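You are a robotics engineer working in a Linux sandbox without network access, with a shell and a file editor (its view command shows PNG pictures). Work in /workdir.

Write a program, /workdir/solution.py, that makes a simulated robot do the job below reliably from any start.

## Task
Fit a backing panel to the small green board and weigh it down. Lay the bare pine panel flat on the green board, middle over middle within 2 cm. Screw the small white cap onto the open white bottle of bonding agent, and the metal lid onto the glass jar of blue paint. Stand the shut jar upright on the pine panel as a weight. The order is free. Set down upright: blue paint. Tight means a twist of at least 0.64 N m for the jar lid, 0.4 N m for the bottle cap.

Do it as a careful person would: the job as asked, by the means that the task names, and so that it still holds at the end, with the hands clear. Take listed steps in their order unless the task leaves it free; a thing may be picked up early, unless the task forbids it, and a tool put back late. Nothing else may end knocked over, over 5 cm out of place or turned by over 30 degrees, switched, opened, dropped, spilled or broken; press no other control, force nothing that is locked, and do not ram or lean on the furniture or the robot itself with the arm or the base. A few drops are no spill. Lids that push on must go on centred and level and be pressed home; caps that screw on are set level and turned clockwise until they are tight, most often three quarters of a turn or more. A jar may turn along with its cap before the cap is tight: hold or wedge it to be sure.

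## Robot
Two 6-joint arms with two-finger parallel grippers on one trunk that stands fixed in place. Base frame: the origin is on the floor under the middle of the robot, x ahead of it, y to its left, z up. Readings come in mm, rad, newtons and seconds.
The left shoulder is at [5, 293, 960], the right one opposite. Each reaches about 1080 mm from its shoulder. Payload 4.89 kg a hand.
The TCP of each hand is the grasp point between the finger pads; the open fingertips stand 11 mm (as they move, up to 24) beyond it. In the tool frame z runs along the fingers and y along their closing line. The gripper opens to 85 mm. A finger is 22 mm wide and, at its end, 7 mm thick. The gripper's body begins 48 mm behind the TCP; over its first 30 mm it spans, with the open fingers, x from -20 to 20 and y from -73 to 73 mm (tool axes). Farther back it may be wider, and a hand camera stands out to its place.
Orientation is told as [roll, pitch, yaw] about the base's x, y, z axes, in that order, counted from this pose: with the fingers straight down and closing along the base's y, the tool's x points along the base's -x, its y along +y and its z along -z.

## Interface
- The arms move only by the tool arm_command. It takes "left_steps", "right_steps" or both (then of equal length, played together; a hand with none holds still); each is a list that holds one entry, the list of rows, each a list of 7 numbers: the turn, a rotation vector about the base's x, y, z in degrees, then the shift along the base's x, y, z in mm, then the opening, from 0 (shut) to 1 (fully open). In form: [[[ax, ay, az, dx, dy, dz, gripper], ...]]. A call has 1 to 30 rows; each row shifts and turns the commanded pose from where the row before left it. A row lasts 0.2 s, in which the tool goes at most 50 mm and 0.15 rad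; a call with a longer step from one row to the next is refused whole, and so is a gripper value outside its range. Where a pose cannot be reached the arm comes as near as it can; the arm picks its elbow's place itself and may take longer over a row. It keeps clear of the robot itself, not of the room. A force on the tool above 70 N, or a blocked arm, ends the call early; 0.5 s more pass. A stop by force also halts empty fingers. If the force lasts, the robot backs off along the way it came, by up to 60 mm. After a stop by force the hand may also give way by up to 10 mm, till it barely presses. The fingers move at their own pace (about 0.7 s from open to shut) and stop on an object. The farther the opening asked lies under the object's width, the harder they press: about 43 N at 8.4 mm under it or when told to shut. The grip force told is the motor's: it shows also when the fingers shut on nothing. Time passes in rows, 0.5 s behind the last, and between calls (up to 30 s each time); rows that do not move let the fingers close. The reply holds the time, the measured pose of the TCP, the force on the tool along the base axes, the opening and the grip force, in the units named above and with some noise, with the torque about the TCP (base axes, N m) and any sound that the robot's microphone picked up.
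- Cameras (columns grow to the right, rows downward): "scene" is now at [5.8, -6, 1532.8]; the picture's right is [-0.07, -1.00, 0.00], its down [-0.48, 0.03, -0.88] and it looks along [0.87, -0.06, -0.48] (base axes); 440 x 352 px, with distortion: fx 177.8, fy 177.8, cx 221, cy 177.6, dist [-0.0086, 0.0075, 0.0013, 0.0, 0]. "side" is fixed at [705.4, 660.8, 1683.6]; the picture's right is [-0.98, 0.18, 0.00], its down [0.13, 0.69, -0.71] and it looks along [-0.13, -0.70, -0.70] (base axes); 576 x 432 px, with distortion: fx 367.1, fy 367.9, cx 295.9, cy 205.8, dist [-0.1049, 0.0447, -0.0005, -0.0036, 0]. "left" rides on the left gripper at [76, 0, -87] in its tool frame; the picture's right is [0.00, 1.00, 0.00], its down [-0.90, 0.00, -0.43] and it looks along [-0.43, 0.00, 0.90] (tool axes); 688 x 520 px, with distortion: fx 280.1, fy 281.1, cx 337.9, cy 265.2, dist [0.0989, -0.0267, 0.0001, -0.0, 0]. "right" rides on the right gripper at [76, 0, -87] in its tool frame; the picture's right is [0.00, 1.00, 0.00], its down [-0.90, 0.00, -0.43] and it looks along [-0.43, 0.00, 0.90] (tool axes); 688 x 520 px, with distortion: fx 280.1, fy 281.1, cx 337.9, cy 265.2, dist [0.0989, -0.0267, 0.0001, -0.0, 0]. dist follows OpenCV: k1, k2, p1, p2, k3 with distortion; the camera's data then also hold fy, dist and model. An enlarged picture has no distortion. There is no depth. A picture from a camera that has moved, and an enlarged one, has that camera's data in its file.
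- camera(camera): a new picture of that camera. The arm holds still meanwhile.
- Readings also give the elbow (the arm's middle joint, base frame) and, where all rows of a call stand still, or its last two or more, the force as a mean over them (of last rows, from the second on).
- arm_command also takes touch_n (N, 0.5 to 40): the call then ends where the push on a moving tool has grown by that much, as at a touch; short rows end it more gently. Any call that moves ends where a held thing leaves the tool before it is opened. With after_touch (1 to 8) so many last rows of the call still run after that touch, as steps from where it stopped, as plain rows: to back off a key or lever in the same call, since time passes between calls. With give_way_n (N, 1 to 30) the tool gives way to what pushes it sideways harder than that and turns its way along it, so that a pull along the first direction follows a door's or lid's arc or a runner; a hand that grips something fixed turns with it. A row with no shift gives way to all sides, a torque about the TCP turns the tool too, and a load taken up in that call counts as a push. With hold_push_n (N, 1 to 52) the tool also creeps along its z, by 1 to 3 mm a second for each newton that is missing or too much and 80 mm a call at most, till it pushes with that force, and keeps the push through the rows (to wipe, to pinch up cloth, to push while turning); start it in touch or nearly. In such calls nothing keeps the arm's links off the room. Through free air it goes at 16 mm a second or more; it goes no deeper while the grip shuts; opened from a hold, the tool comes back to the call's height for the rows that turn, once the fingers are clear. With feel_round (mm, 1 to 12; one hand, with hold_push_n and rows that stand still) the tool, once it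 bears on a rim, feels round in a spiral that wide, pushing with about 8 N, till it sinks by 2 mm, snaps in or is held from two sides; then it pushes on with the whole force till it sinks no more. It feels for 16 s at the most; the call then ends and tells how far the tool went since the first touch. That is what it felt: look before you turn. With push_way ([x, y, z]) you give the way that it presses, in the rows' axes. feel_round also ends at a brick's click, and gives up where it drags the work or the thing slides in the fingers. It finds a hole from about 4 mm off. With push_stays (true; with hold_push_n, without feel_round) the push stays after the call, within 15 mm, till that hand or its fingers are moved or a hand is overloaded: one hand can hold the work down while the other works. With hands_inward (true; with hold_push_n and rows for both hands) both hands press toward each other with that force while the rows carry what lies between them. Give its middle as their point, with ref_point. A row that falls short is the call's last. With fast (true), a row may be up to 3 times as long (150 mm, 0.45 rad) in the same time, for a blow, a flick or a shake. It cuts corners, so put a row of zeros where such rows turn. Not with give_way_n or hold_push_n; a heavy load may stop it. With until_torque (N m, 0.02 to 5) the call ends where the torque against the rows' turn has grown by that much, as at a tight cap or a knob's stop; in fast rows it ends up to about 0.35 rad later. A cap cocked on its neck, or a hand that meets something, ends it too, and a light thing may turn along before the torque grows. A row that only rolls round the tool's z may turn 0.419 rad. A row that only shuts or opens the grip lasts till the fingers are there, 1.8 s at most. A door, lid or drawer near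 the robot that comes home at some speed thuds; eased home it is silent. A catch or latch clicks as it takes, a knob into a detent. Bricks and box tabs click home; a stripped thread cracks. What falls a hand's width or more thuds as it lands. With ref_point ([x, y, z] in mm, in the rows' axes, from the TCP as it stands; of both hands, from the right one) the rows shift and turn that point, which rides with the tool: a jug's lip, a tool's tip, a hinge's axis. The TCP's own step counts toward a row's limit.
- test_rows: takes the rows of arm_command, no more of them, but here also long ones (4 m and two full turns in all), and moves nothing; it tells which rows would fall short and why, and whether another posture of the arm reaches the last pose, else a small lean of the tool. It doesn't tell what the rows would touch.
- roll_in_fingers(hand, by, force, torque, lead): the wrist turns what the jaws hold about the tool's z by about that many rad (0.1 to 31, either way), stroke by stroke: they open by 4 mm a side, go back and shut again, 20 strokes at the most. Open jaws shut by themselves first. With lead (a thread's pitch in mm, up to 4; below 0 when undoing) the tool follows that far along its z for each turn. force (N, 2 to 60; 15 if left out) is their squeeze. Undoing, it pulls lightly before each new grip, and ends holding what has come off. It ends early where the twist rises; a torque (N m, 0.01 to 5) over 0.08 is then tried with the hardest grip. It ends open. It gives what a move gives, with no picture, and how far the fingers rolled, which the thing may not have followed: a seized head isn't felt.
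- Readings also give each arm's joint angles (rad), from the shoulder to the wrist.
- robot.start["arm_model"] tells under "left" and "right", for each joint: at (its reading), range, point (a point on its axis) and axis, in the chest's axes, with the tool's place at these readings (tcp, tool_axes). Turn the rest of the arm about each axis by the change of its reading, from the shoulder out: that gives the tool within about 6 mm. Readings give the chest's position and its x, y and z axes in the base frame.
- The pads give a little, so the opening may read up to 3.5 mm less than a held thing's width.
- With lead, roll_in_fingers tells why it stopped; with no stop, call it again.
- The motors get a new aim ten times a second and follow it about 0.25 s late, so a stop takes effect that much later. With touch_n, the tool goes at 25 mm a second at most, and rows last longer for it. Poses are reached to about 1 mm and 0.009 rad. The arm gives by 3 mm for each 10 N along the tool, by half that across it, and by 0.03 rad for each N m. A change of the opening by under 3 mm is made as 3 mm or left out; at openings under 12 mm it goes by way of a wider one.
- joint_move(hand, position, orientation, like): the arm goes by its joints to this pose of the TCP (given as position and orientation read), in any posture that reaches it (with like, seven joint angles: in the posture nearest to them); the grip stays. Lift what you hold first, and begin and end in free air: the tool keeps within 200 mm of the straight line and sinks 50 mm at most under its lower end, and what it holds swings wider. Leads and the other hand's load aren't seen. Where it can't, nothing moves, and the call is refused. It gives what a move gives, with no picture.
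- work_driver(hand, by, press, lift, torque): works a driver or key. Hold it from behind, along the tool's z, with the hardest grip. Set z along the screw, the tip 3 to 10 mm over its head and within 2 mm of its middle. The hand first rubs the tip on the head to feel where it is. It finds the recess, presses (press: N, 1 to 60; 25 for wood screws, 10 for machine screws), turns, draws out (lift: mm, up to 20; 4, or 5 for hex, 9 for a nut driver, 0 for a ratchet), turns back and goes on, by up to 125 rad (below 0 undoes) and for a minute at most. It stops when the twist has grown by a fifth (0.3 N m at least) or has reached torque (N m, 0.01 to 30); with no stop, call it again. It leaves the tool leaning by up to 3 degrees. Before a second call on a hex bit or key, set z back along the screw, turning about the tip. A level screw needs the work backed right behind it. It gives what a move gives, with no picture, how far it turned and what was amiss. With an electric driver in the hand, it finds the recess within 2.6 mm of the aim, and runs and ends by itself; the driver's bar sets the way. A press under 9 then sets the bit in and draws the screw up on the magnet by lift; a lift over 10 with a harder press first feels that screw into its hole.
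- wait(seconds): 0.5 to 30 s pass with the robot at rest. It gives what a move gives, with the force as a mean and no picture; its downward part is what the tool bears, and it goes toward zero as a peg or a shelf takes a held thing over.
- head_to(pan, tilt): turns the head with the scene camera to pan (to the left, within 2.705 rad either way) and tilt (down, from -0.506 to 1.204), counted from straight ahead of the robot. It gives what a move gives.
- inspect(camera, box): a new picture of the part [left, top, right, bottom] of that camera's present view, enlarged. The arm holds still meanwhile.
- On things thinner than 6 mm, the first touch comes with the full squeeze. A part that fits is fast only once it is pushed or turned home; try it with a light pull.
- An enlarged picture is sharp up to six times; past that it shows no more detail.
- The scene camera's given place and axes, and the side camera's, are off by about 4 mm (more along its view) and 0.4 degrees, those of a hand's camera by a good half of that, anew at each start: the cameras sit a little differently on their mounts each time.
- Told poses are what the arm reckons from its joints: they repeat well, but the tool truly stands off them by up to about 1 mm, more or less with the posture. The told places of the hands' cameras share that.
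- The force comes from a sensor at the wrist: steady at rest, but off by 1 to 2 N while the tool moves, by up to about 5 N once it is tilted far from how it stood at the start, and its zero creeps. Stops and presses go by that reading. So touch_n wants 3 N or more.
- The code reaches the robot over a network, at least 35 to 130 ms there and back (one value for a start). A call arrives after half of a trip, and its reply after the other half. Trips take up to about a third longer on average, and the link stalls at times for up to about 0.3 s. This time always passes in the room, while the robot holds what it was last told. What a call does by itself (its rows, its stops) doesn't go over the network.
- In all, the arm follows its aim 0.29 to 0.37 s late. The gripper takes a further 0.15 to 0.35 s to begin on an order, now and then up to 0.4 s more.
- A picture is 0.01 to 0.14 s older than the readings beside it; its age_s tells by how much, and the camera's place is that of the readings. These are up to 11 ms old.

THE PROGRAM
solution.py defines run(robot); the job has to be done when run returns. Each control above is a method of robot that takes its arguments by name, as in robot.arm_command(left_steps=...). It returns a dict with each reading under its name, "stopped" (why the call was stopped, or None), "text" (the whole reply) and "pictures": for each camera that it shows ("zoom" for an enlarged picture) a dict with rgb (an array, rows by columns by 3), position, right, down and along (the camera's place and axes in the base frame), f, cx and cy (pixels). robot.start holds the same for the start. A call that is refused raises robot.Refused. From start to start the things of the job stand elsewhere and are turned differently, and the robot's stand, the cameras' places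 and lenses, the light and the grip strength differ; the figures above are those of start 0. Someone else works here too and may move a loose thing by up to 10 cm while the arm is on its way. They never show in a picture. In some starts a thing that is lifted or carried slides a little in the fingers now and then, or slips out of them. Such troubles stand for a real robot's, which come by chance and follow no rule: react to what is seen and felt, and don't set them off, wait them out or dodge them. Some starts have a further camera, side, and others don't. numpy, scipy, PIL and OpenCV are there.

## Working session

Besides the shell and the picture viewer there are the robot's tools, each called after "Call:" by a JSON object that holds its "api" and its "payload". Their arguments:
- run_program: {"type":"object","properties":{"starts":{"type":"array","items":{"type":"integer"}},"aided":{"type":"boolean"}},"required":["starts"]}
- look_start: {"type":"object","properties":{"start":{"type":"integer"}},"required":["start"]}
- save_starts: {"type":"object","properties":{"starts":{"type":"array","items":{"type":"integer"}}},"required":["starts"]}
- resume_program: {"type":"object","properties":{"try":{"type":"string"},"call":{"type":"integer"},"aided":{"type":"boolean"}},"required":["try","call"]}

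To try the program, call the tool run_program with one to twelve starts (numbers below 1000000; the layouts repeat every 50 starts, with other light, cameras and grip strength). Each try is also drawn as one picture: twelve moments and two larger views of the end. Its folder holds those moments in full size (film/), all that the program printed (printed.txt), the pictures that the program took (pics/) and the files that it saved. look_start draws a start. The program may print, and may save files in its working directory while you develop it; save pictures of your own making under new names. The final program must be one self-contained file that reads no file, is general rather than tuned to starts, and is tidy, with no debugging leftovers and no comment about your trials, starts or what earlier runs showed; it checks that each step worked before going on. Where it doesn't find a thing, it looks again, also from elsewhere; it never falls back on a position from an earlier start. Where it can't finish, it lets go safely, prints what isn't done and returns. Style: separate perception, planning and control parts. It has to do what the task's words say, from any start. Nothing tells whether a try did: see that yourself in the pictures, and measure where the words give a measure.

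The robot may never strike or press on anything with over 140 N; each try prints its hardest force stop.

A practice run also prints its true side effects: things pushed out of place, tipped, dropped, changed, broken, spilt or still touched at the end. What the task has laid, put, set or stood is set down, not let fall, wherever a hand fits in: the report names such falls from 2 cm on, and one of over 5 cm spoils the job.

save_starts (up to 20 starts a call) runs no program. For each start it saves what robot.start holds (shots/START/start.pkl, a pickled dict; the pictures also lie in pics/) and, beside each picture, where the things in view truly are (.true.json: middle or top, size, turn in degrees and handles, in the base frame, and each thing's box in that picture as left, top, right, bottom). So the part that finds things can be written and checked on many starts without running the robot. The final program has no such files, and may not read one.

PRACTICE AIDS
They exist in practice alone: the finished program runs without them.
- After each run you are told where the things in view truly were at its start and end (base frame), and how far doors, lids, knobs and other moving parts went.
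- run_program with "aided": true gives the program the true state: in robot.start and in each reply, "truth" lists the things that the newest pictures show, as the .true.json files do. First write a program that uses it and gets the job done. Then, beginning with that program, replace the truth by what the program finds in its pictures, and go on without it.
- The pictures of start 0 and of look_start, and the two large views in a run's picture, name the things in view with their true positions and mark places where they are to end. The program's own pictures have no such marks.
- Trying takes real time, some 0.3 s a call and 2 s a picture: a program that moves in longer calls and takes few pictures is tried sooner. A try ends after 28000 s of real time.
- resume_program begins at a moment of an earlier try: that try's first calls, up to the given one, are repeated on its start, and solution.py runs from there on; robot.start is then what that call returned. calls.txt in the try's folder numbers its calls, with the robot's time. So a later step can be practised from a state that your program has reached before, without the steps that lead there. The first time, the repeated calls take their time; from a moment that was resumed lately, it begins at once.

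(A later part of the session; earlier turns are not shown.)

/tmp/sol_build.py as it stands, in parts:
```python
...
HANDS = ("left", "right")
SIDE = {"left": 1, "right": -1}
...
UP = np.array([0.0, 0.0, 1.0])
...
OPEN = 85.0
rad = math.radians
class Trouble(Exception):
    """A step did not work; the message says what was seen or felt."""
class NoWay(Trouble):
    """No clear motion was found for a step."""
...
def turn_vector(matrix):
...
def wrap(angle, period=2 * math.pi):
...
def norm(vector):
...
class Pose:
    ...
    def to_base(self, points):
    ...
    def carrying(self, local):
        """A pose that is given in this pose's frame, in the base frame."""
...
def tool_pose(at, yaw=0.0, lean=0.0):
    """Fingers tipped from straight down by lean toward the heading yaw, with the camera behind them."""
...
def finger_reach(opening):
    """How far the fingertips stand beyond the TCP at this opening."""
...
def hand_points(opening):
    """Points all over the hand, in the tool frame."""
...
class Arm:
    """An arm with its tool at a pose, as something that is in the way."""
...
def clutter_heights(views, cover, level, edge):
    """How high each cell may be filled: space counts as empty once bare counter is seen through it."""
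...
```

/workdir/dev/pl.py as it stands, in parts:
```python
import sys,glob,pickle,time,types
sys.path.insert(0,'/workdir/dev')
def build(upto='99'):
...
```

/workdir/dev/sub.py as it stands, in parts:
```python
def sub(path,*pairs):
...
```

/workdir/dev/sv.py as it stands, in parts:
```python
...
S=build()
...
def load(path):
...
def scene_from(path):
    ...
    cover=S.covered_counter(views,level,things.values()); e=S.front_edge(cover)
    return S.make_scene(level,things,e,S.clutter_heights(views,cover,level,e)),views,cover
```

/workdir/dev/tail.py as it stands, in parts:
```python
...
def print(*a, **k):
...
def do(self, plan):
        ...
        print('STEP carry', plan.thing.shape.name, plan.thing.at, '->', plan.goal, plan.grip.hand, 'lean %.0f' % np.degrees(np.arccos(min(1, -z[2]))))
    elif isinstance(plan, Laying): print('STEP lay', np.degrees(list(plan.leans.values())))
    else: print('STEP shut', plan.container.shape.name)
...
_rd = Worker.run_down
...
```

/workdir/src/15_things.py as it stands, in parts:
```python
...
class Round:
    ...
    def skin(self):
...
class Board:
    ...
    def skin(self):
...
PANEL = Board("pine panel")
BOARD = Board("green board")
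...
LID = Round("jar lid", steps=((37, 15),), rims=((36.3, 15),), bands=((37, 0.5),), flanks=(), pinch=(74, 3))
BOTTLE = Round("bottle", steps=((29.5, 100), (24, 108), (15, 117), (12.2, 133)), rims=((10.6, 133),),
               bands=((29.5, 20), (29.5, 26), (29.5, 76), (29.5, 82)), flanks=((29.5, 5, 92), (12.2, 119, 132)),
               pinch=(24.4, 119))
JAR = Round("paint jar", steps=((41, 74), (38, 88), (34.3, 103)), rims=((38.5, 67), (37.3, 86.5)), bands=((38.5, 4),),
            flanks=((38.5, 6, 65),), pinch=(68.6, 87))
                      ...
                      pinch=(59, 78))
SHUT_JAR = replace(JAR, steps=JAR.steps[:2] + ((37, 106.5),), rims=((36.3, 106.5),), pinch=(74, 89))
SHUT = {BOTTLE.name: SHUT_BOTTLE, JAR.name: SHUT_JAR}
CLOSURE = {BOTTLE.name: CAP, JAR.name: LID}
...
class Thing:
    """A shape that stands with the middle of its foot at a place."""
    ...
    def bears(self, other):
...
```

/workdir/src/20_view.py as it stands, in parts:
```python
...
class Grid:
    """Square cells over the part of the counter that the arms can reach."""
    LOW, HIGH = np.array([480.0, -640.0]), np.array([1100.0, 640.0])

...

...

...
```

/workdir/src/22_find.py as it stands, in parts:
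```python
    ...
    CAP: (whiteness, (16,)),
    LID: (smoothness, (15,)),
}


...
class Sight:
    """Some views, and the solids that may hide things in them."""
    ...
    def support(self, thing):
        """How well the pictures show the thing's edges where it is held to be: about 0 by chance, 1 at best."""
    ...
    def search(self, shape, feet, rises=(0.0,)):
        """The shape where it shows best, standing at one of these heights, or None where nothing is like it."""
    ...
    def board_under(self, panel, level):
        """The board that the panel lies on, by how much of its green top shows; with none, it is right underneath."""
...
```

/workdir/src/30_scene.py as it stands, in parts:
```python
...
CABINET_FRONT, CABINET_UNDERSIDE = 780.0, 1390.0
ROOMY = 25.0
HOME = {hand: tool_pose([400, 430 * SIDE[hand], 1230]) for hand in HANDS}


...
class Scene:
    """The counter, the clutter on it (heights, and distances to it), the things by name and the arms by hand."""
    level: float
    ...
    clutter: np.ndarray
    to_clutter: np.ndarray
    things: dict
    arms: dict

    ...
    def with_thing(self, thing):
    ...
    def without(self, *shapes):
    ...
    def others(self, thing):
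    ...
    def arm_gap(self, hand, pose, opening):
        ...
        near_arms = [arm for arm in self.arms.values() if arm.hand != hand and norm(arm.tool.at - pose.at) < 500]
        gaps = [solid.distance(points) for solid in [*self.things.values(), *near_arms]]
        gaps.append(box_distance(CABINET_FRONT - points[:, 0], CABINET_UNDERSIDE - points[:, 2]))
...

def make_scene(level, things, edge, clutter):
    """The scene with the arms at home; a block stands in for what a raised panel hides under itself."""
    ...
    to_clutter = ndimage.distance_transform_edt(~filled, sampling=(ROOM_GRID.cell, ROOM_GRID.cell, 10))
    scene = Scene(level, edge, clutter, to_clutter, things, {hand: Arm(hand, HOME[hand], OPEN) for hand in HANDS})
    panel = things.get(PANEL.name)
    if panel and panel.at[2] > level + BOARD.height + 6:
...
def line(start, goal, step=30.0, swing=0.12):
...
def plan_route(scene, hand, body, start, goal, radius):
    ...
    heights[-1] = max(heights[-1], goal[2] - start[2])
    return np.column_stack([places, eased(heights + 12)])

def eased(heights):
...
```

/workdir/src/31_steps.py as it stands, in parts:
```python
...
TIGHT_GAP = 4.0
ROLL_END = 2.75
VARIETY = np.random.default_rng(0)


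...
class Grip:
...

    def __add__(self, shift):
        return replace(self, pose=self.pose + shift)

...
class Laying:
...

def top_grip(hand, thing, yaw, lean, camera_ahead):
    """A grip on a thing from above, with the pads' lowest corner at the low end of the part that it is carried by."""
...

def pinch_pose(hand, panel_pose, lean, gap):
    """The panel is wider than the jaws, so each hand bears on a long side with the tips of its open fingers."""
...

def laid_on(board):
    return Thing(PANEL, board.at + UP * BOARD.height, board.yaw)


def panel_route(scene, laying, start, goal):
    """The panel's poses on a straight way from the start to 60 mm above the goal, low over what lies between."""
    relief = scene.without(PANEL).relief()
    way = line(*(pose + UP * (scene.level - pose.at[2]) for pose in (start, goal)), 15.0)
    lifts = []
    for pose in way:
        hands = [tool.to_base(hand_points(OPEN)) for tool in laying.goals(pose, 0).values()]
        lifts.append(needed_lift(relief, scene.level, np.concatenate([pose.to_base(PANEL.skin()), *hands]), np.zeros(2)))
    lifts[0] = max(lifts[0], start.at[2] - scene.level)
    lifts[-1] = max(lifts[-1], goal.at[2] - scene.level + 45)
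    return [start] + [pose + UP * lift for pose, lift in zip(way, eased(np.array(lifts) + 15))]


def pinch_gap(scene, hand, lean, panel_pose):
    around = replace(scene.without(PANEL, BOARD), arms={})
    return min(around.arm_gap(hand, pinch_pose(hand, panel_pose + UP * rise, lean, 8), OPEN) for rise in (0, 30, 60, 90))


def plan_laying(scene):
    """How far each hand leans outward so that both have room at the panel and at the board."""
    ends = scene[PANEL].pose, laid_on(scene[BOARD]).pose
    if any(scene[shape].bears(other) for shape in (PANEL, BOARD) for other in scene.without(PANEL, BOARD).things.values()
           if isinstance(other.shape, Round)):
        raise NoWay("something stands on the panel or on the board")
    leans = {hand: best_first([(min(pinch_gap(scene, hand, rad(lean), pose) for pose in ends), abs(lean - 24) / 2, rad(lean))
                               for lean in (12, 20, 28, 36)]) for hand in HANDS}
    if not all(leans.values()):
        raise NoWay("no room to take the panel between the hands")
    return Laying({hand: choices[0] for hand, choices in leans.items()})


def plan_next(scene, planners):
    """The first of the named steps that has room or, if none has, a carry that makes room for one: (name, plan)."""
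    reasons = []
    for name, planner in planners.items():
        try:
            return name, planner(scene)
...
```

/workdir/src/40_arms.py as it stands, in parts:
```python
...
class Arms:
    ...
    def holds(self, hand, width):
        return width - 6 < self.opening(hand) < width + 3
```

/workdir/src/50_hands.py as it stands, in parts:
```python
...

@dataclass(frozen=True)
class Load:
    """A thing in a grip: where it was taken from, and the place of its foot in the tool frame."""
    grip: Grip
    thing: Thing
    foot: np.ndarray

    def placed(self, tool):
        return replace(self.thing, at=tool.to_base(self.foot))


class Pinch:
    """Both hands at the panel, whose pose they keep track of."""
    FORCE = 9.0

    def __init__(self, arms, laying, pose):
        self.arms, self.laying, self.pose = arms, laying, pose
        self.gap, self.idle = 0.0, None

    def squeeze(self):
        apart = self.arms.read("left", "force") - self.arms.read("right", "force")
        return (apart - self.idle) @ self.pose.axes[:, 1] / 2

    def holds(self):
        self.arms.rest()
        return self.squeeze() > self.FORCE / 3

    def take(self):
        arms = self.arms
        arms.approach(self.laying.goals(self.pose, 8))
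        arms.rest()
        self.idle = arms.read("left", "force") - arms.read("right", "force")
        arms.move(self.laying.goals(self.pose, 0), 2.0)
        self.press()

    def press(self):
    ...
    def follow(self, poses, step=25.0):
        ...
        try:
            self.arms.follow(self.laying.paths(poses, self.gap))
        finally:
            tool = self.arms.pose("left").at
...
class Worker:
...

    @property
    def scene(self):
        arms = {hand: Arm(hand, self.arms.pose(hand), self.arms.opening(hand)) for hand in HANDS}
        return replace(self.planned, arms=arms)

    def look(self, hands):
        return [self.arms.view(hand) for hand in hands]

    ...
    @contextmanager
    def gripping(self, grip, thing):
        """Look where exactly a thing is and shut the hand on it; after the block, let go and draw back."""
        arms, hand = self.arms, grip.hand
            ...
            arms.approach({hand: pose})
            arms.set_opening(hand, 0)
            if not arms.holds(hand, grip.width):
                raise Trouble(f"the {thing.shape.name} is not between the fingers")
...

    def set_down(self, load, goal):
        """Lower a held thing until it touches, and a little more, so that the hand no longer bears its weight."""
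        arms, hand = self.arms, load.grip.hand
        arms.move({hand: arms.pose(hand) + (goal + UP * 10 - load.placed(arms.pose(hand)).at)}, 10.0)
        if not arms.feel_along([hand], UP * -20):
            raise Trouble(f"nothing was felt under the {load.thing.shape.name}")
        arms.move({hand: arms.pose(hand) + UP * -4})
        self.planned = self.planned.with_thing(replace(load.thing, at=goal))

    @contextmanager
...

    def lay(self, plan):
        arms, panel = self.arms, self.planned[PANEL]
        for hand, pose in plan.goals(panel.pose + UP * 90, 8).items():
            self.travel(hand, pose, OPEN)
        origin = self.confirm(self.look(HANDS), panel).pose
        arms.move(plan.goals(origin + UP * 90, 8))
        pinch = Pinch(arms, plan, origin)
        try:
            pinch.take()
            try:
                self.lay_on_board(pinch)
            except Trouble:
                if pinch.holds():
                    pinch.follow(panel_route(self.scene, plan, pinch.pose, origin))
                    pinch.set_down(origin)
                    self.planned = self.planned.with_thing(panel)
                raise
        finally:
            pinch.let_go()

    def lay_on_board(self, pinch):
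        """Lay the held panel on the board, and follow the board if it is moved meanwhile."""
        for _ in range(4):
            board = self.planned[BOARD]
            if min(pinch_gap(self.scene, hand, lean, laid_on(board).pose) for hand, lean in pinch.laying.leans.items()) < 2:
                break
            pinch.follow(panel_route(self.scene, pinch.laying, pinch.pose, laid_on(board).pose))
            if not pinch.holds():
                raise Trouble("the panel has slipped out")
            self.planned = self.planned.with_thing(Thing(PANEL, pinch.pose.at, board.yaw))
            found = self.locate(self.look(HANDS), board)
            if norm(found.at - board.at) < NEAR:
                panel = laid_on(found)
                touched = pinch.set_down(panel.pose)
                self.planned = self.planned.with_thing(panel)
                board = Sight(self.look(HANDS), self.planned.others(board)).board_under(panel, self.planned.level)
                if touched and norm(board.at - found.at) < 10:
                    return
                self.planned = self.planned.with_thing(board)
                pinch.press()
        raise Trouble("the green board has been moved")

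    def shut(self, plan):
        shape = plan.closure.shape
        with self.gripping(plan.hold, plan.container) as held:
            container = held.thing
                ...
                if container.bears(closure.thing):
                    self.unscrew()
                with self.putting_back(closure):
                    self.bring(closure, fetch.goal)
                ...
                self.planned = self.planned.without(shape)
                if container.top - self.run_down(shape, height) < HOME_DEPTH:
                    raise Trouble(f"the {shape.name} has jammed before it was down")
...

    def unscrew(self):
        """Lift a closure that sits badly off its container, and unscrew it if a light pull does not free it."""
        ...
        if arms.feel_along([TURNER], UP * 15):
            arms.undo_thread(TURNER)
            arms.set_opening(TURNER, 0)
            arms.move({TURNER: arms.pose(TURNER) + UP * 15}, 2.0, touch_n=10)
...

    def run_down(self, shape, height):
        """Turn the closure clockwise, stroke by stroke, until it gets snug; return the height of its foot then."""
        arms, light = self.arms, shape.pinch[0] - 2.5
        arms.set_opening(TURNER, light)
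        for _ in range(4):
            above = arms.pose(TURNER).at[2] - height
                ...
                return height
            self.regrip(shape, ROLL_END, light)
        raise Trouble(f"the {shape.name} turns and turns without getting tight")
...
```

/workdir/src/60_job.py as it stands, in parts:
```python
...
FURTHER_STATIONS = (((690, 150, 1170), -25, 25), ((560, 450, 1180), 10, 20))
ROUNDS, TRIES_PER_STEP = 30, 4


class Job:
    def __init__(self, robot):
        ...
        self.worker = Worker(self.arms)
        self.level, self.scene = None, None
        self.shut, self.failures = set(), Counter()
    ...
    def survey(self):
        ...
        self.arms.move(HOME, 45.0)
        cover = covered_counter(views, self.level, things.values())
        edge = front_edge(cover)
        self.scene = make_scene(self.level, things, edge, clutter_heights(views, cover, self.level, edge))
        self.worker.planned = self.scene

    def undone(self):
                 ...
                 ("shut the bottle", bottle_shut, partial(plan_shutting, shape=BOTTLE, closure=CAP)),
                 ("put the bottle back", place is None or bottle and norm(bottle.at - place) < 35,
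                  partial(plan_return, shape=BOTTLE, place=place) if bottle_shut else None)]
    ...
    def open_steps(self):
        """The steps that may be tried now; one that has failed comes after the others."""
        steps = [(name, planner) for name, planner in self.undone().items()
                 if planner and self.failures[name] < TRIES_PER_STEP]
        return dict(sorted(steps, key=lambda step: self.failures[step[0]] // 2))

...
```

View /workdir/runs/020_start28/film.png

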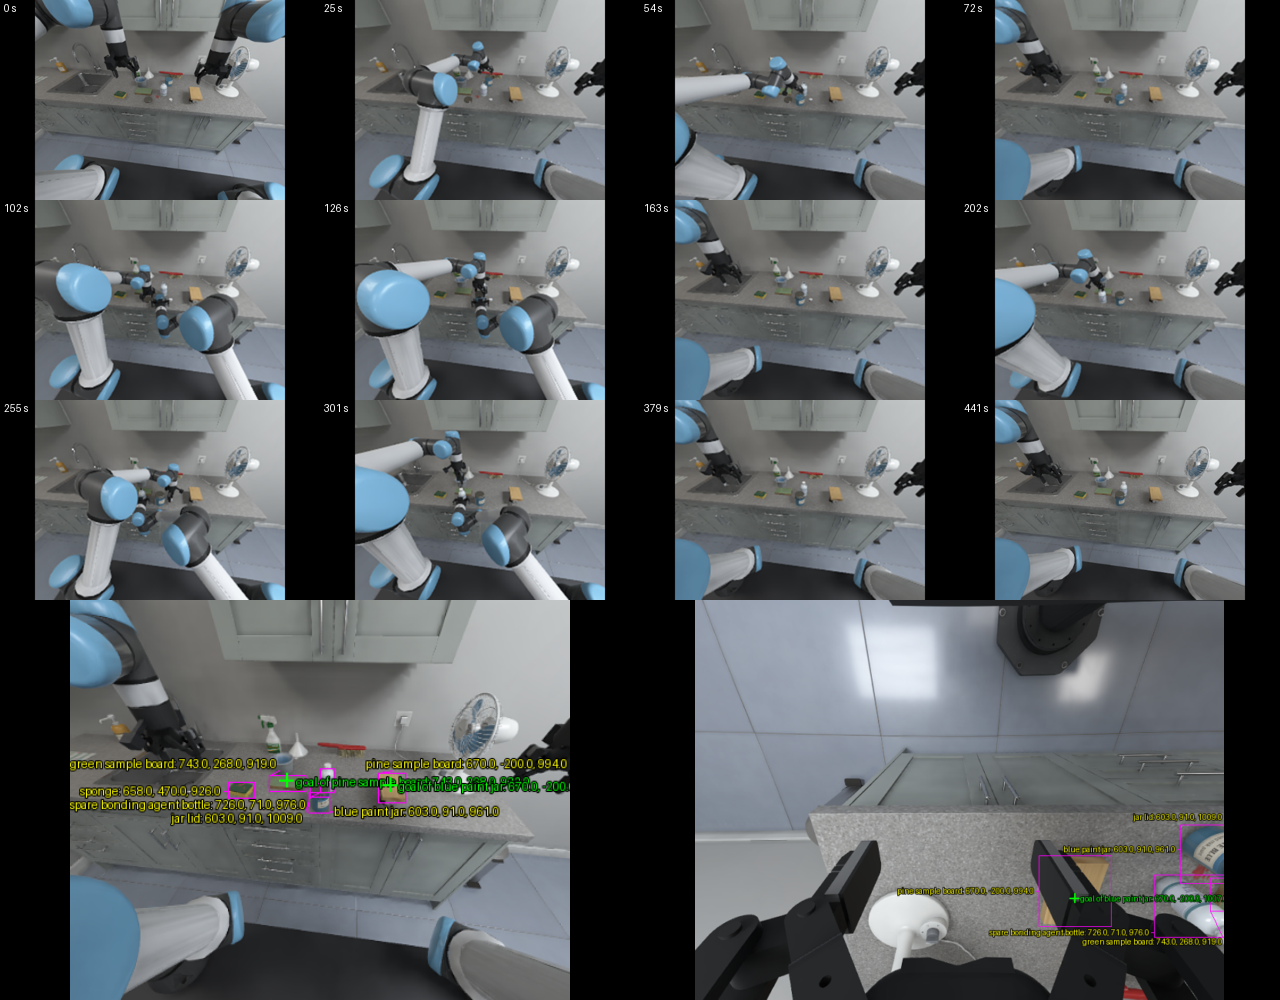

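View /workdir/runs/020_start23/film.png

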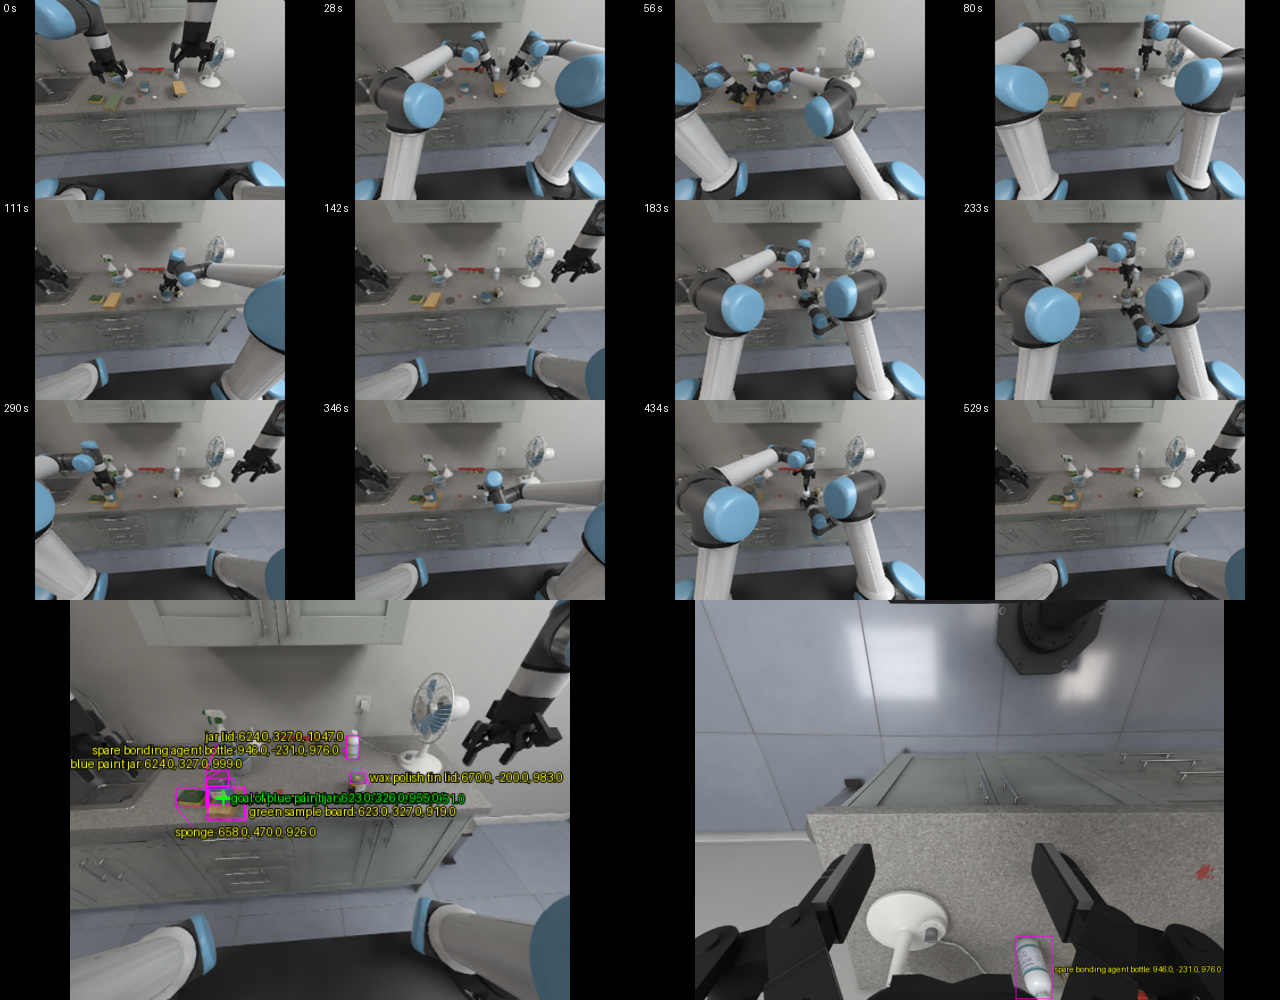

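```bash
cd /workdir; grep -n -A45 'STEP shut paint' runs/020_start23/log.txt | cut -c1-200 | head -60; cat dev/slip2.py; grep -E '#' runs/026_start124/log.txt | sed -n 10,30p | cut -c1-160
```

```text
74:STEP shut paint jar
75-   #69 t149 r27 [522.0, -104.0, 953.9] F[2.4, 1.3, 2.4] M-0.08 op85.0 g0.1 q0.07   
76-   #70 t154 l21 [604.7, -90.1, 1097.0] F[-0.1, 0.2, -0.3] M0.0 op85.0 g0.0 q0.01   
77-  track paint jar moved [ 0.26 -0.75  0.  ] support 0.78 
78-  track paint jar moved [-7.41  3.52  0.  ] support 0.78 
79-   #72 t156 r2 [522.8, -104.2, 953.1] F[2.5, 1.5, 2.2] M-0.12 op85.0 g0.1 q0.07   
80-   #73 t160 r17 [601.4, -91.9, 953.1] F[2.0, 1.3, 1.2] M-0.13 op85.0 g0.1 q0.05 {'touch_n': 8}  
81-   #74 t161 r2 [601.8, -91.1, 953.5] F[2.4, 1.4, 1.3] M-0.11 op85.0 g0.0 q0.06   
82-   #75 t163 r1 [601.7, -91.0, 953.6] F[1.4, 1.8, 2.5] M-0.19 op81.2 g31.8 q0.06   
83-   #76 t167 l13 [628.8, 198.8, 998.0] F[-0.1, -0.8, -0.6] M0.02 op85.0 g0.0 q1.20   
84-  track jar lid moved [0.43 0.25 0.  ] support 0.70 
85-  track jar lid moved [-3.1  -0.67  0.  ] support 0.70 
86-   #78 t168 l2 [630.1, 199.8, 997.9] F[-0.3, -0.8, -0.5] M0.02 op85.0 g0.0 q1.19   
87-   #79 t172 l16 [630.3, 199.6, 926.9] F[-0.8, -0.2, 0.5] M0.02 op85.0 g0.1 q1.19 {'touch_n': 8}  
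88-   #80 t174 l2 [630.3, 199.7, 927.8] F[-0.2, 0.2, -0.2] M0.02 op85.0 g0.1 q1.20   
89-   #81 t176 l1 [630.3, 199.7, 928.0] F[-0.9, -0.6, 0.4] M0.03 op73.8 g31.8 q1.20   
90-   #82 t183 l30 [652.4, -69.9, 1042.5] F[0.0, 0.4, 0.0] M0.01 op73.8 g31.5 q1.57   
91-   #83 t185 l7 [604.2, -91.2, 1059.2] F[0.2, 0.0, -0.1] M0.0 op73.8 g32.3 q1.63   
92-  track jar lid moved [ 0.39  1.1  -0.91] support 0.69 
93-  track paint jar moved [0.28 0.23 0.  ] support 0.72 
94-   #85 t187 l4 [605.5, -90.1, 1036.5] F[-0.5, 0.1, -0.2] M0.01 op73.8 g31.5 q1.62   
95-   #86 t188 l2 [604.4, -91.2, 1036.4] F[-0.2, 0.0, 0.1] M0.0 op73.8 g31.9 q1.63   
96-   #87 t192 l16 [604.1, -90.9, 1022.6] F[0.0, -0.3, 1.0] M0.0 op73.8 g31.5 q1.63 {'touch_n': 4} stopped in row 16 (left hand): the force on the tool changed by as much as was asked; the commanded p
97-   #88 t193 l1 [603.8, -91.4, 1022.6] F[-2.3, 2.3, 0.4] M0.0 op73.8 g19.3 q1.63   
98-   #89 t201 l23 [604.4, -91.3, 1019.7] F[-1.8, 3.2, 5.1] M0.06 op73.8 g19.7 q-2.58 {'hold_push_n': 6, 'until_torque': 0.2}  
99-   #90 t203 l1 [604.4, -91.1, 1019.7] F[-0.3, -0.6, 0.7] M0.02 op84.7 g0.0 q-2.59   
100-   #91 t207 l18 [604.4, -91.6, 1017.3] F[-1.2, -0.5, 0.4] M0.0 op84.7 g0.1 q2.75   
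101-   #92 t209 l1 [604.7, -91.4, 1017.6] F[-0.5, 0.7, 0.7] M0.01 op73.1 g17.6 q2.75   
102-   #93 t210 l29 [604.5, -91.2, 1017.1] F[-1.1, 1.0, 0.2] M-0.34 op73.1 g17.1 q2.61 {'hold_push_n': 6, 'until_torque': 0.2} stopped in row 3 (left hand): the torque grew by the amount asked; the co
103-  depths 9.3 -> 12.7
104-   #94 t211 l1 [604.4, -91.1, 1017.2] F[-1.6, 0.4, -0.2] M-0.15 op73.1 g31.0 q2.62   
105-   #95 t213 l4 [604.4, -91.2, 1017.2] F[-1.3, -0.8, -0.1] M0.31 op73.1 g30.8 q2.58   
106-   #96 t214 l4 [604.4, -91.2, 1017.2] F[-0.8, 0.0, 0.8] M0.35 op73.1 g31.0 q2.54   
107-   #97 t216 l4 [604.4, -91.2, 1017.2] F[-0.9, -0.4, 0.3] M0.6 op73.1 g30.4 q2.49   
108-   #98 t218 l4 [604.4, -91.3, 1017.2] F[-0.9, -1.0, -0.2] M0.72 op73.1 g31.1 q2.44   
109-   #99 t219 l4 [604.3, -91.4, 1017.2] F[-1.9, -1.2, -0.6] M0.81 op73.1 g31.4 q2.39   
110-   #100 t221 l4 [604.3, -91.4, 1017.1] F[-1.1, -1.1, 0.5] M0.88 op73.1 g30.6 q2.36   
111-   #101 t222 l4 [604.3, -91.5, 1017.1] F[-1.0, -1.2, 0.0] M0.93 op73.1 g30.7 q2.34   
112-  torques jar lid [-0.15  0.31  0.35  0.6   0.72  0.81  0.88  0.93]
113-   #102 t224 l1 [604.3, -91.5, 1017.1] F[-0.6, 0.1, -0.3] M0.01 op77.3 g0.1 q2.31   
114-   #103 t225 l1 [604.3, -91.5, 1017.1] F[-0.7, -0.1, -0.2] M0.01 op85.0 g0.2 q2.31   
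115-   #104 t228 l8 [604.4, -91.5, 1087.6] F[0.3, -0.5, -0.2] M0.01 op85.0 g0.1 q2.31   
116-   #105 t229 r1 [601.7, -91.1, 953.5] F[2.0, 1.2, 1.8] M-0.12 op85.0 g0.0 q0.06   
117-   #106 t230 r1 [601.7, -91.1, 953.5] F[1.9, 1.1, 1.6] M-0.11 op85.0 g0.0 q0.06   
118-   #107 t233 r10 [522.7, -104.7, 953.4] F[3.1, 1.7, 1.8] M-0.16 op85.0 g0.1 q0.07   
119-   #108 t238 l23 [400.6, 430.0, 1230.5] F[-1.0, 0.3, -0.4] M0.02 op85.0 g0.0 q-0.44   

import os
def run(robot):
    np.set_printoptions(precision=0, suppress=True)
    k = 0
    while True:
        try: os.mkdir(f'/tmp/slipctr/{k}'); break
        except FileExistsError: k += 1
    under, step, lift, leans = VARIANTS[k % len(VARIANTS)]
    print('variant', under, step, lift, leans)
    job = Job(robot); job.survey(); arms, w = job.arms, job.worker
    spots = [np.array([850, 120, job.level]), np.array([800, -120, job.level])]
    def true(hand):
        for T in robot.camera(camera=hand)["truth"]:
            if T["name"] == "blue paint jar": return T
    at, log, yaw = w.planned[JAR].at, '', None
    for n in range(N):
        thing = Thing(JAR, at); w.planned = w.planned.with_thing(thing); goal = spots[int(norm(at - spots[0]) < norm(at - spots[1]))]
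        grips = top_grips(w.scene, thing, goal, ['left'], leans) or top_grips(w.scene, thing, goal, ['left'], [30, 45])
        grip = grips[0]; hand = grip.hand
        w.travel(hand, grip.pose + grip.back, 85); arms.move({hand: grip.pose}, 10.0); arms.settle({hand: grip.pose})
        arms.set_opening(hand, max(0, 68.6 - under)); pose = arms.pose(hand)
        up = pose + UP * lift
        poses = smooth_path([pose, up, up + (goal - at)], step)
        stop = arms.play({hand: steps_along(poses)}); op = arms.opening(hand)
        here = arms.pose(hand); arms.rest(); F = arms.read(hand, 'force'); g = arms.read(hand, 'grip_force'); op2 = arms.opening(hand)
        if not stop: arms.feel_along([hand], UP * -20); arms.move({hand: arms.pose(hand) + UP * -4})
        dz = arms.pose(hand).at[2] - pose.at[2]
        arms.set_opening(hand, 72); arms.set_opening(hand, 85); arms.move({hand: arms.pose(hand) + grip.back}, 15)
        T = true(hand)
        if T is None or T['tilt'] > 20: print('LOST', T); break
        new = np.array([*T['centre'][:2], job.level]); rel = (new - at - (here.at - pose.at))[:2]
        dy = 0 if yaw is None else T['yaw'] - yaw; yaw = T['yaw']
        if stop or norm(rel) > 6 or abs(dz) > 2.5:
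            print(n, (stop or '')[11:17], 'went %.0f' % norm((here.at - pose.at)[:2]), 'op', op, op2, 'g', g, 'Fz', F[2], 'dz %.0f' % dz, 'rel', rel, 'dyaw', dy)
        at = new
N = 24
VARIANTS = [(100, 16, 13, [45]), (5, 16, 13, [45]), (100, 16, 13, [15]), (5, 16, 13, [15])]grep: runs/026_start124/log.txt: No such file or directory
```

```bash
cd /workdir; cat > /tmp/ed1.py <<'EOF'
import sys; sys.path.insert(0,'/workdir/dev')
from sub import sub
sub('15_things.py',
 ('''@dataclass(frozen=True)
class Board:''','''@dataclass(frozen=True)
class Fan(Round):
    """Known by its round foot; its head hangs where the forearms pass."""

    def distance(self, points):
        return np.minimum(super().distance(points), np.linalg.norm(points - UP * 265, axis=-1) - 140)


@dataclass(frozen=True)
class Board:'''),
 ('rims=((36.3, 106.5),), pinch=(74, 89))','rims=((36.3, 106.5),), pinch=(74, 82))'),
 ('SHUT = {BOTTLE.name','FAN = Fan("fan", steps=((105, 25),), rims=((105, 10),), bands=(), flanks=(), pinch=())\nSHUT = {BOTTLE.name'),
)
sub('20_view.py',('np.array([480.0, -640.0])','np.array([480.0, -760.0])'))
sub('22_find.py',('    LID: (smoothness, (15,)),\n','    LID: (smoothness, (15,)),\n    FAN: (whiteness, (10,)),\n'))
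sub('30_scene.py',
 ('''    """The counter, the clutter on it (heights, and distances to it), the things by name and the arms by hand."""''',
  '''    """The counter, its clutter (heights, distances to it) and fixtures, the things by name and the arms by hand."""'''),
 ('    to_clutter: np.ndarray\n','    to_clutter: np.ndarray\n    fixtures: tuple\n'),
 ('[*self.things.values(), *near_arms]','[*self.fixtures, *self.things.values(), *near_arms]'),
 ('def make_scene(level, things, edge, clutter):','def make_scene(level, things, fixtures, edge, clutter):'),
 ('''    scene = Scene(level, edge, clutter, to_clutter, things, {hand: Arm(hand, HOME[hand], OPEN) for hand in HANDS})
''','''    arms = {hand: Arm(hand, HOME[hand], OPEN) for hand in HANDS}
    scene = Scene(level, edge, clutter, to_clutter, fixtures, things, arms)
'''),
 ('ROOMY = 25.0\n','ROOMY = 25.0\nOVER_COUNTER, OVER_THINGS = 12.0, 19.0\n'),
 ('eased(heights + 12)','eased(np.where(heights > 0, heights + OVER_THINGS, OVER_COUNTER))'),
)
sub('31_steps.py',
 ('ROLL_END = 2.75\n','ROLL_END = 2.75\nPINCH_TURN = rad(52)    # how far from left and right of each other the hands can stand at the panel\n'),
 ('''    def __add__(self, shift):
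        return replace(self, pose''','''    @property
    def gentle(self):
        """An opening that holds the thing, yet does not flick it away should it slip."""
        return self.width - 4.5

    def __add__(self, shift):
        return replace(self, pose'''),
 (('@dataclass(frozen=True)\nclass Laying:','def top_grip('),'''@dataclass(frozen=True)
class Laying:
    """The panel is wider than the jaws, so the hands' open fingertips bear on its long sides or on its ends.

    It goes onto the board or, given a new yaw, is only turned where it lies."""
    by_ends: bool
    leans: dict
    new_yaw: float = None

    @property
    def opening(self):
        return 55.0 if self.by_ends else OPEN

    def frame(self, panel):
        """The pose under the panel's middle whose y axis points to the left hand."""
        return replace(panel, yaw=wrap(panel.yaw + self.by_ends * math.pi / 2, math.pi)).pose

    def panel(self, frame):
        return Thing(PANEL, frame.at, wrap(turn_vector(frame.axes)[2] - self.by_ends * math.pi / 2, math.pi))

    def goals(self, frame, gap):
        """The hands' poses with their fingertips this far from the panel."""
        span = (PANEL.length if self.by_ends else PANEL.width) / 2 + gap
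        tips = {hand: tool_pose([0, SIDE[hand] * span, 12], -SIDE[hand] * math.pi / 2, lean)
                for hand, lean in self.leans.items()}
        return {hand: frame.carrying(tip + tip.axes @ [11, 0, -finger_reach(self.opening)]) for hand, tip in tips.items()}

    def gap(self, scene, panel):
        """The least room for the hands as they come down to the panel."""
        around = replace(scene.without(PANEL, BOARD), arms={})
        return min(around.arm_gap(hand, pose + UP * rise, self.opening)
                   for hand, pose in self.goals(self.frame(panel), 8).items() for rise in (0, 30, 60, 90))


'''),
 (('def pinch_pose(','def plan_next('),'''def laid_on(board):
    return Thing(PANEL, board.at + UP * BOARD.height, board.yaw)


def panel_route(scene, laying, start, goal, above):
    """The frames of a straight way from the start to this far above the goal, low over what lies between."""
    relief = scene.without(PANEL).relief()
    way = line(*(frame + UP * (scene.level - frame.at[2]) for frame in (start, goal)), 15.0)
    lifts = []
    for frame in way:
        hands = [tool.to_base(hand_points(laying.opening)) for tool in laying.goals(frame, 0).values()]
        lifts.append(needed_lift(relief, scene.level, np.concatenate([laying.panel(frame).skin(), *hands]), np.zeros(2)))
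    lifts = np.array(lifts) + 15
    lifts[0] = max(lifts[0], start.at[2] - scene.level + 15)
    lifts[-1] = max(lifts[-1], goal.at[2] - scene.level + above)
    return [start] + [frame + UP * lift for frame, lift in zip(way, eased(lifts))]


def plan_pinch(scene, start, goal):
    """The edges and the hands' outward leans with which there is room at both places of the panel, or None."""
    for by_ends in (False, True):
        if all(abs(wrap(panel.yaw + by_ends * math.pi / 2, math.pi)) < PINCH_TURN for panel in (start, goal)):
            leans = {hand: best_first([(min(Laying(by_ends, {hand: lean}).gap(scene, panel) for panel in (start, goal)),
                                        28 * abs(lean - rad(24)), lean) for lean in np.radians([12, 20, 28, 36])])
                     for hand in HANDS}
            if all(leans.values()):
                return Laying(by_ends, {hand: choices[0] for hand, choices in leans.items()})
    return None


def plan_laying(scene):
    """Lay the panel in line with the board; if the hands can't turn it that far at once, turn it half way first."""
    panel, goal = scene[PANEL], laid_on(scene[BOARD])
    if any(scene[shape].bears(other) for shape in (PANEL, BOARD) for other in scene.without(PANEL, BOARD).things.values()
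           if isinstance(other.shape, Round)):
        raise NoWay("something stands on the panel or on the board")
    if laying := plan_pinch(scene, panel, goal):
        return laying
    for yaw in sorted((math.pi / 4, -math.pi / 4), key=lambda yaw: abs(yaw - panel.yaw)):
        turned = replace(panel, yaw=yaw)
        if plan_pinch(scene, turned, goal) and (turning := plan_pinch(scene, panel, turned)):
            return replace(turning, new_yaw=yaw)
    raise NoWay("no room to take the panel between the hands")


'''),
)
sub('40_arms.py',
 ('        return width - 6 < self.opening(hand) < width + 3\n','        return width - 6 < self.opening(hand) < width + 3 and self.read(hand, "grip_force") > 8\n'))
sub('50_hands.py',
 ('''    """Both hands at the panel, whose pose they keep track of."""''','''    """Both hands at the panel, whose frame they keep track of."""'''),
 ('''            self.arms.follow(self.laying.paths(poses, self.gap))
''','''            self.arms.follow({hand: [self.laying.goals(pose, self.gap)[hand] for pose in poses] for hand in HANDS})
'''),
 ('''    def gripping(self, grip, thing):
        """Look where exactly a thing is and shut the hand on it; after the block, let go and draw back."""''',
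  '''    def gripping(self, grip, thing, hard=False):
        """Look where exactly a thing is and shut the hand on it; after the block, let go and draw back."""'''),
 ('            arms.set_opening(hand, 0)\n            if not arms.holds','            arms.set_opening(hand, 0 if hard else grip.gentle)\n            if not arms.holds'),
 (('    def set_down(self, load, goal):','        arms.move({hand: arms.pose(hand) + UP * -4})'),'''    def set_down(self, load, goal):
        """Lower a held thing by feel, as it may have slid, and a little more, so that the hand no longer bears it."""
        arms, hand = self.arms, load.grip.hand
        shift = goal - load.placed(arms.pose(hand)).at
        above = min(-shift[2], OVER_THINGS)
        arms.move({hand: arms.pose(hand) + (shift + UP * above)}, 10.0)
        if not arms.feel_along([hand], UP * -(above + 10)):
            raise Trouble(f"nothing was felt under the {load.thing.shape.name}")
'''),
 (('    def lay(self, plan):','    def shut(self, plan):'),'''    def lay(self, plan):
        arms, panel = self.arms, self.planned[PANEL]
        for hand, pose in plan.goals(plan.frame(panel) + UP * 90, 8).items():
            self.travel(hand, pose, plan.opening)
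        panel = self.confirm(self.look(HANDS), panel)
        arms.move(plan.goals(plan.frame(panel) + UP * 90, 8))
        pinch = Pinch(arms, plan, plan.frame(panel))
        try:
            pinch.take()
            try:
                if plan.new_yaw is None:
                    self.lay_on_board(pinch)
                else:
                    self.lay_at(pinch, replace(panel, yaw=plan.new_yaw))
            except Trouble:
                if pinch.holds():
                    self.lay_at(pinch, panel)
                raise
        finally:
            pinch.let_go()

    def lay_at(self, pinch, panel):
        goal = pinch.laying.frame(panel)
        pinch.follow(panel_route(self.scene, pinch.laying, pinch.pose, goal, 15))
        pinch.set_down(goal)
        self.planned = self.planned.with_thing(panel)

    def lay_on_board(self, pinch):
        """Lay the held panel on the board, and follow the board if it is moved meanwhile."""
        laying = pinch.laying
        for _ in range(4):
            board = self.planned[BOARD]
            if laying.gap(self.scene, laid_on(board)) < 2:
                break
            pinch.follow(panel_route(self.scene, laying, pinch.pose, laying.frame(laid_on(board)), 60))
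            if not pinch.holds():
                raise Trouble("the panel has slipped out")
            self.planned = self.planned.with_thing(laying.panel(pinch.pose))
            found = self.locate(self.look(HANDS), board)
            if norm(found.at - board.at) < NEAR:
                panel = laid_on(found)
                touched = pinch.set_down(laying.frame(panel))
                self.planned = self.planned.with_thing(panel)
                board = Sight(self.look(HANDS), self.planned.others(board)).board_under(panel, self.planned.level)
                if touched and norm(board.at - found.at) < 10:
                    return
                self.planned = self.planned.with_thing(board)
                pinch.press()
        raise Trouble("the green board has been moved")

'''),
 ('with self.gripping(plan.hold, plan.container) as held:','with self.gripping(plan.hold, plan.container, hard=True) as held:'),
 ('                    self.unscrew()\n','                    self.unscrew(closure.grip)\n'),
 ('self.run_down(shape, height) < HOME_DEPTH','self.run_down(closure, height) < HOME_DEPTH'),
 ('    def unscrew(self):','    def unscrew(self, grip):'),
 ('            arms.undo_thread(TURNER)\n            arms.set_opening(TURNER, 0)','            arms.undo_thread(TURNER)\n            arms.set_opening(TURNER, grip.gentle)'),
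 ('def run_down(self, shape, height):','def run_down(self, closure, height):'),
 ('''        arms, light = self.arms, shape.pinch[0] - 2.5
        arms.set_opening(TURNER, light)
''','''        arms, shape = self.arms, closure.thing.shape
'''),
 ('self.regrip(shape, ROLL_END, light)','self.regrip(shape, ROLL_END, closure.grip.gentle)'),
)
sub('60_job.py',
 ('self.level, self.scene = None, None','self.level, self.fan, self.scene = None, None, None'),
 ('''        cover = covered_counter''','''        self.fan = self.fan or Sight(views, things.values()).search(FAN, [self.level])
        cover = covered_counter'''),
 ('''        self.scene = make_scene(self.level, things, edge, clutter_heights(views, cover, self.level, edge))
''','''        clutter = clutter_heights(views, cover, self.level, edge)
        self.scene = make_scene(self.level, things, (self.fan,) if self.fan else (), edge, clutter)
'''),
 ('ROUNDS, TRIES_PER_STEP = 30, 4\n','ROUNDS, TRIES_PER_STEP = 30, 4\nTIDYING = "put the bottle back"\n'),
 ('("put the bottle back", place is None','(TIDYING, place is None'),
 ('''        """The steps that may be tried now; one that has failed comes after the others."""''','''        """The steps that may be tried now; one that keeps failing comes after the others, and tidying comes last."""'''),
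 ('''        return dict(sorted(steps, key''','''        steps = [step for step in steps if step[0] != TIDYING] or steps
        return dict(sorted(steps, key'''),
)
sub('/workdir/dev/tail.py',
 ("def run_down(self, shape, height):\n    top = self.planned[JAR if shape is LID else BOTTLE].top\n    h = _rd(self, shape, height)",
  "def run_down(self, closure, height):\n    top = self.planned[JAR if closure.thing.shape is LID else BOTTLE].top\n    h = _rd(self, closure, height)"),
 ("print('STEP lay', np.degrees(list(plan.leans.values())))","print('STEP lay', np.degrees(list(plan.leans.values())), 'ends' * plan.by_ends, plan.new_yaw, 'fan', self.fan and self.fan.at)"))
sub('/workdir/dev/sv.py',
 ("return S.make_scene(level,things,e,","fan=S.Sight(views,things.values()).search(S.FAN,[level])\n    return S.make_scene(level,things,(fan,) if fan else (),e,"))
EOF
python /tmp/ed1.py && dev/build.sh debug
cat > dev/q1.py <<'EOF'
from sv import *
import glob
for p in sorted(glob.glob('/workdir/runs/020_*/009_survey.pkl')+glob.glob('/workdir/runs/018_*/009_survey.pkl')):
    t=time.time(); sc,views,cover=scene_from(p); f=sc.fixtures
    out=f"{p.split('/')[3]} fan {f[0].at if f else None} {S.Sight(views).support(f[0]) if f else 0:.2f} edge {sc.edge} tin {sc[S.PANEL].at[:2]} t {time.time()-t:.1f}"
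    try:
        l=S.plan_laying(sc); out+=f" lay ends={l.by_ends} {np.degrees(list(l.leans.values()))} {l.new_yaw}"
    except S.NoWay as e: out+=' NOWAY '+str(e)
    print(out,flush=True)
EOF
cd dev; python q1.py
```

```text
1956 solution.py
018_start115 fan [ 860.64 -601.76  910.19] 0.76 edge 541.5 tin [ 670.7 -250. ] t 4.2 lay ends=False [12. 20.] None
018_start116 fan [ 861.43 -651.97  910.87] 0.81 edge 538.5 tin [ 670.72 -300.13] t 3.8 lay ends=False [20. 20.] None
018_start117 fan [ 860.16 -602.41  909.  ] 0.76 edge 540.0 tin [ 669.88 -250.37] t 4.0 NOWAY no room to take the panel between the hands
018_start118 fan [ 859.93 -652.58  910.07] 0.81 edge 537.0 tin [ 669.84 -300.35] t 3.7 lay ends=False [20. 20.] None
018_start119 fan [ 859.04 -601.29  911.33] 0.78 edge 540.0 tin [ 669.76 -250.04] t 3.8 lay ends=False [20. 20.] None
018_start150 fan [ 859.66 -599.77  911.06] 0.77 edge 538.5 tin [ 670.47 -249.33] t 3.6 lay ends=False [20. 20.] None
018_start151 fan [ 859.24 -551.38  910.43] 0.82 edge 538.5 tin [ 669.89 -199.75] t 3.6 lay ends=False [12. 20.] None
018_start152 fan [ 859.7  -552.42  910.17] 0.87 edge 540.0 tin [ 669.7  -200.01] t 3.8 lay ends=False [12. 20.] None
018_start153 fan [ 859.92 -552.75  910.21] 0.84 edge 538.5 tin [ 669.67 -199.81] t 3.8 lay ends=False [20. 28.] None
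018_start154 fan [ 861.73 -551.39  910.67] 0.85 edge 537.0 tin [ 671.02 -199.64] t 3.6 lay ends=False [20. 20.] None
018_start155 fan [ 860.31 -601.57  911.11] 0.76 edge 538.5 tin [ 670.13 -249.92] t 3.5 lay ends=False [20. 20.] None
018_start156 fan [ 861.28 -600.29  911.27] 0.76 edge 538.5 tin [ 670.77 -248.82] t 3.7 lay ends=False [28. 28.] None
020_start20 fan [ 860.5  -602.1   910.51] 0.76 edge 538.5 tin [ 670.21 -250.02] t 3.6 lay ends=False [20. 20.] None
020_start21 fan [ 859.57 -553.44  909.1 ] 0.85 edge 535.5 tin [ 669.72 -201.17] t 3.7 lay ends=False [20. 28.] None
020_start22 fan [ 860.42 -602.26  909.97] 0.76 edge 538.5 tin [ 669.94 -250.35] t 3.7 lay ends=False [12. 20.] None
020_start23 fan [ 859.91 -553.91  909.49] 0.85 edge 538.5 tin [ 669.75 -200.97] t 3.7 lay ends=False [28. 20.] None
020_start24 fan [ 859.23 -501.43  911.23] 0.79 edge 538.5 tin [ 669.77 -149.94] t 3.7 lay ends=False [20. 20.] None
020_start25 fan [ 858.88 -601.65  910.54] 0.76 edge 538.5 tin [ 669.1  -250.13] t 3.6 lay ends=False [20. 20.] None
020_start26 fan [ 860.3  -551.83  910.61] 0.86 edge 538.5 tin [ 670.37 -200.22] t 3.7 lay ends=False [12. 20.] None
020_start27 fan [ 861.21 -603.16  910.84] 0.75 edge 540.0 tin [ 670.4  -250.04] t 3.7 lay ends=False [28. 28.] None
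020_start28 fan [ 861.04 -553.75  910.57] 0.85 edge 538.5 tin [ 670.93 -200.74] t 3.9 NOWAY no room to take the panel between the hands
020_start29 fan [ 860.86 -602.33  909.86] 0.77 edge 537.0 tin [ 670.58 -250.56] t 3.9 lay ends=False [20. 28.] None
```

```bash
cd /workdir/dev; cat > q2.py <<'EOF'
from sv import *
import math
for n in ('009','179'):
    sc,views,cover=scene_from(f'/workdir/runs/020_start28/{n}_survey.pkl')
    for k,t in sc.things.items(): print(k,t.at,np.degrees(t.yaw).round())
    panel,goal=sc[S.PANEL],S.laid_on(sc[S.BOARD])
    for name,p,ends in (('start',panel,0),('+45',replace(panel,yaw=.785),0),('-45',replace(panel,yaw=-.785),0),('+45',replace(panel,yaw=.785),1),('-45',replace(panel,yaw=-.785),1),('goal',goal,1)):
        print(name,ends,{h:[round(S.Laying(bool(ends),{h:np.radians(l)}).gap(sc,p)) for l in (12,20,28,36)] for h in S.HANDS})
EOF
python q2.py
```

```text
bottle [725.3   70.42 910.57] 0.0
paint jar [900.35  32.37 910.57] 0.0
pine panel [ 670.93 -200.74  985.09] 0.0
green board [743.   267.   910.57] -90.0
bottle cap [650.5   -0.56 910.57] 0.0
jar lid [630.52 199.44 910.57] 0.0
stand [ 670.93 -200.74  910.57] 0.0
start 0 {'left': [18, 18, 18, 18], 'right': [18, 18, 18, 18]}
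+45 0 {'left': [25, 25, 25, 25], 'right': [2, 7, 2, -28]}
-45 0 {'left': [-99, -99, -99, -99], 'right': [25, 25, 25, 25]}
+45 1 {'left': [-99, -99, -99, -99], 'right': [25, 25, 25, 25]}
-45 1 {'left': [25, 25, 25, 25], 'right': [-13, -2, -24, -54]}
goal 1 {'left': [25, 25, 20, 15], 'right': [-99, -11, -18, -27]}
bottle [725.94  70.84 910.57] 0.0
paint jar [603.27  90.93 910.57] 0.0
pine panel [ 670.89 -200.55  985.07] 0.0
green board [743.   268.   910.57] -90.0
stand [ 670.89 -200.55  910.57] 0.0
start 0 {'left': [17, 17, 17, 17], 'right': [17, 17, 17, 17]}
+45 0 {'left': [25, 25, 25, 25], 'right': [2, 7, 2, -28]}
-45 0 {'left': [-99, -99, -99, -99], 'right': [25, 25, 25, 25]}
+45 1 {'left': [-99, -99, -99, -99], 'right': [25, 25, 25, 25]}
-45 1 {'left': [25, 25, 25, 25], 'right': [-13, -2, -24, -54]}
goal 1 {'left': [25, 25, 20, 15], 'right': [-99, -12, -18, -30]}
```

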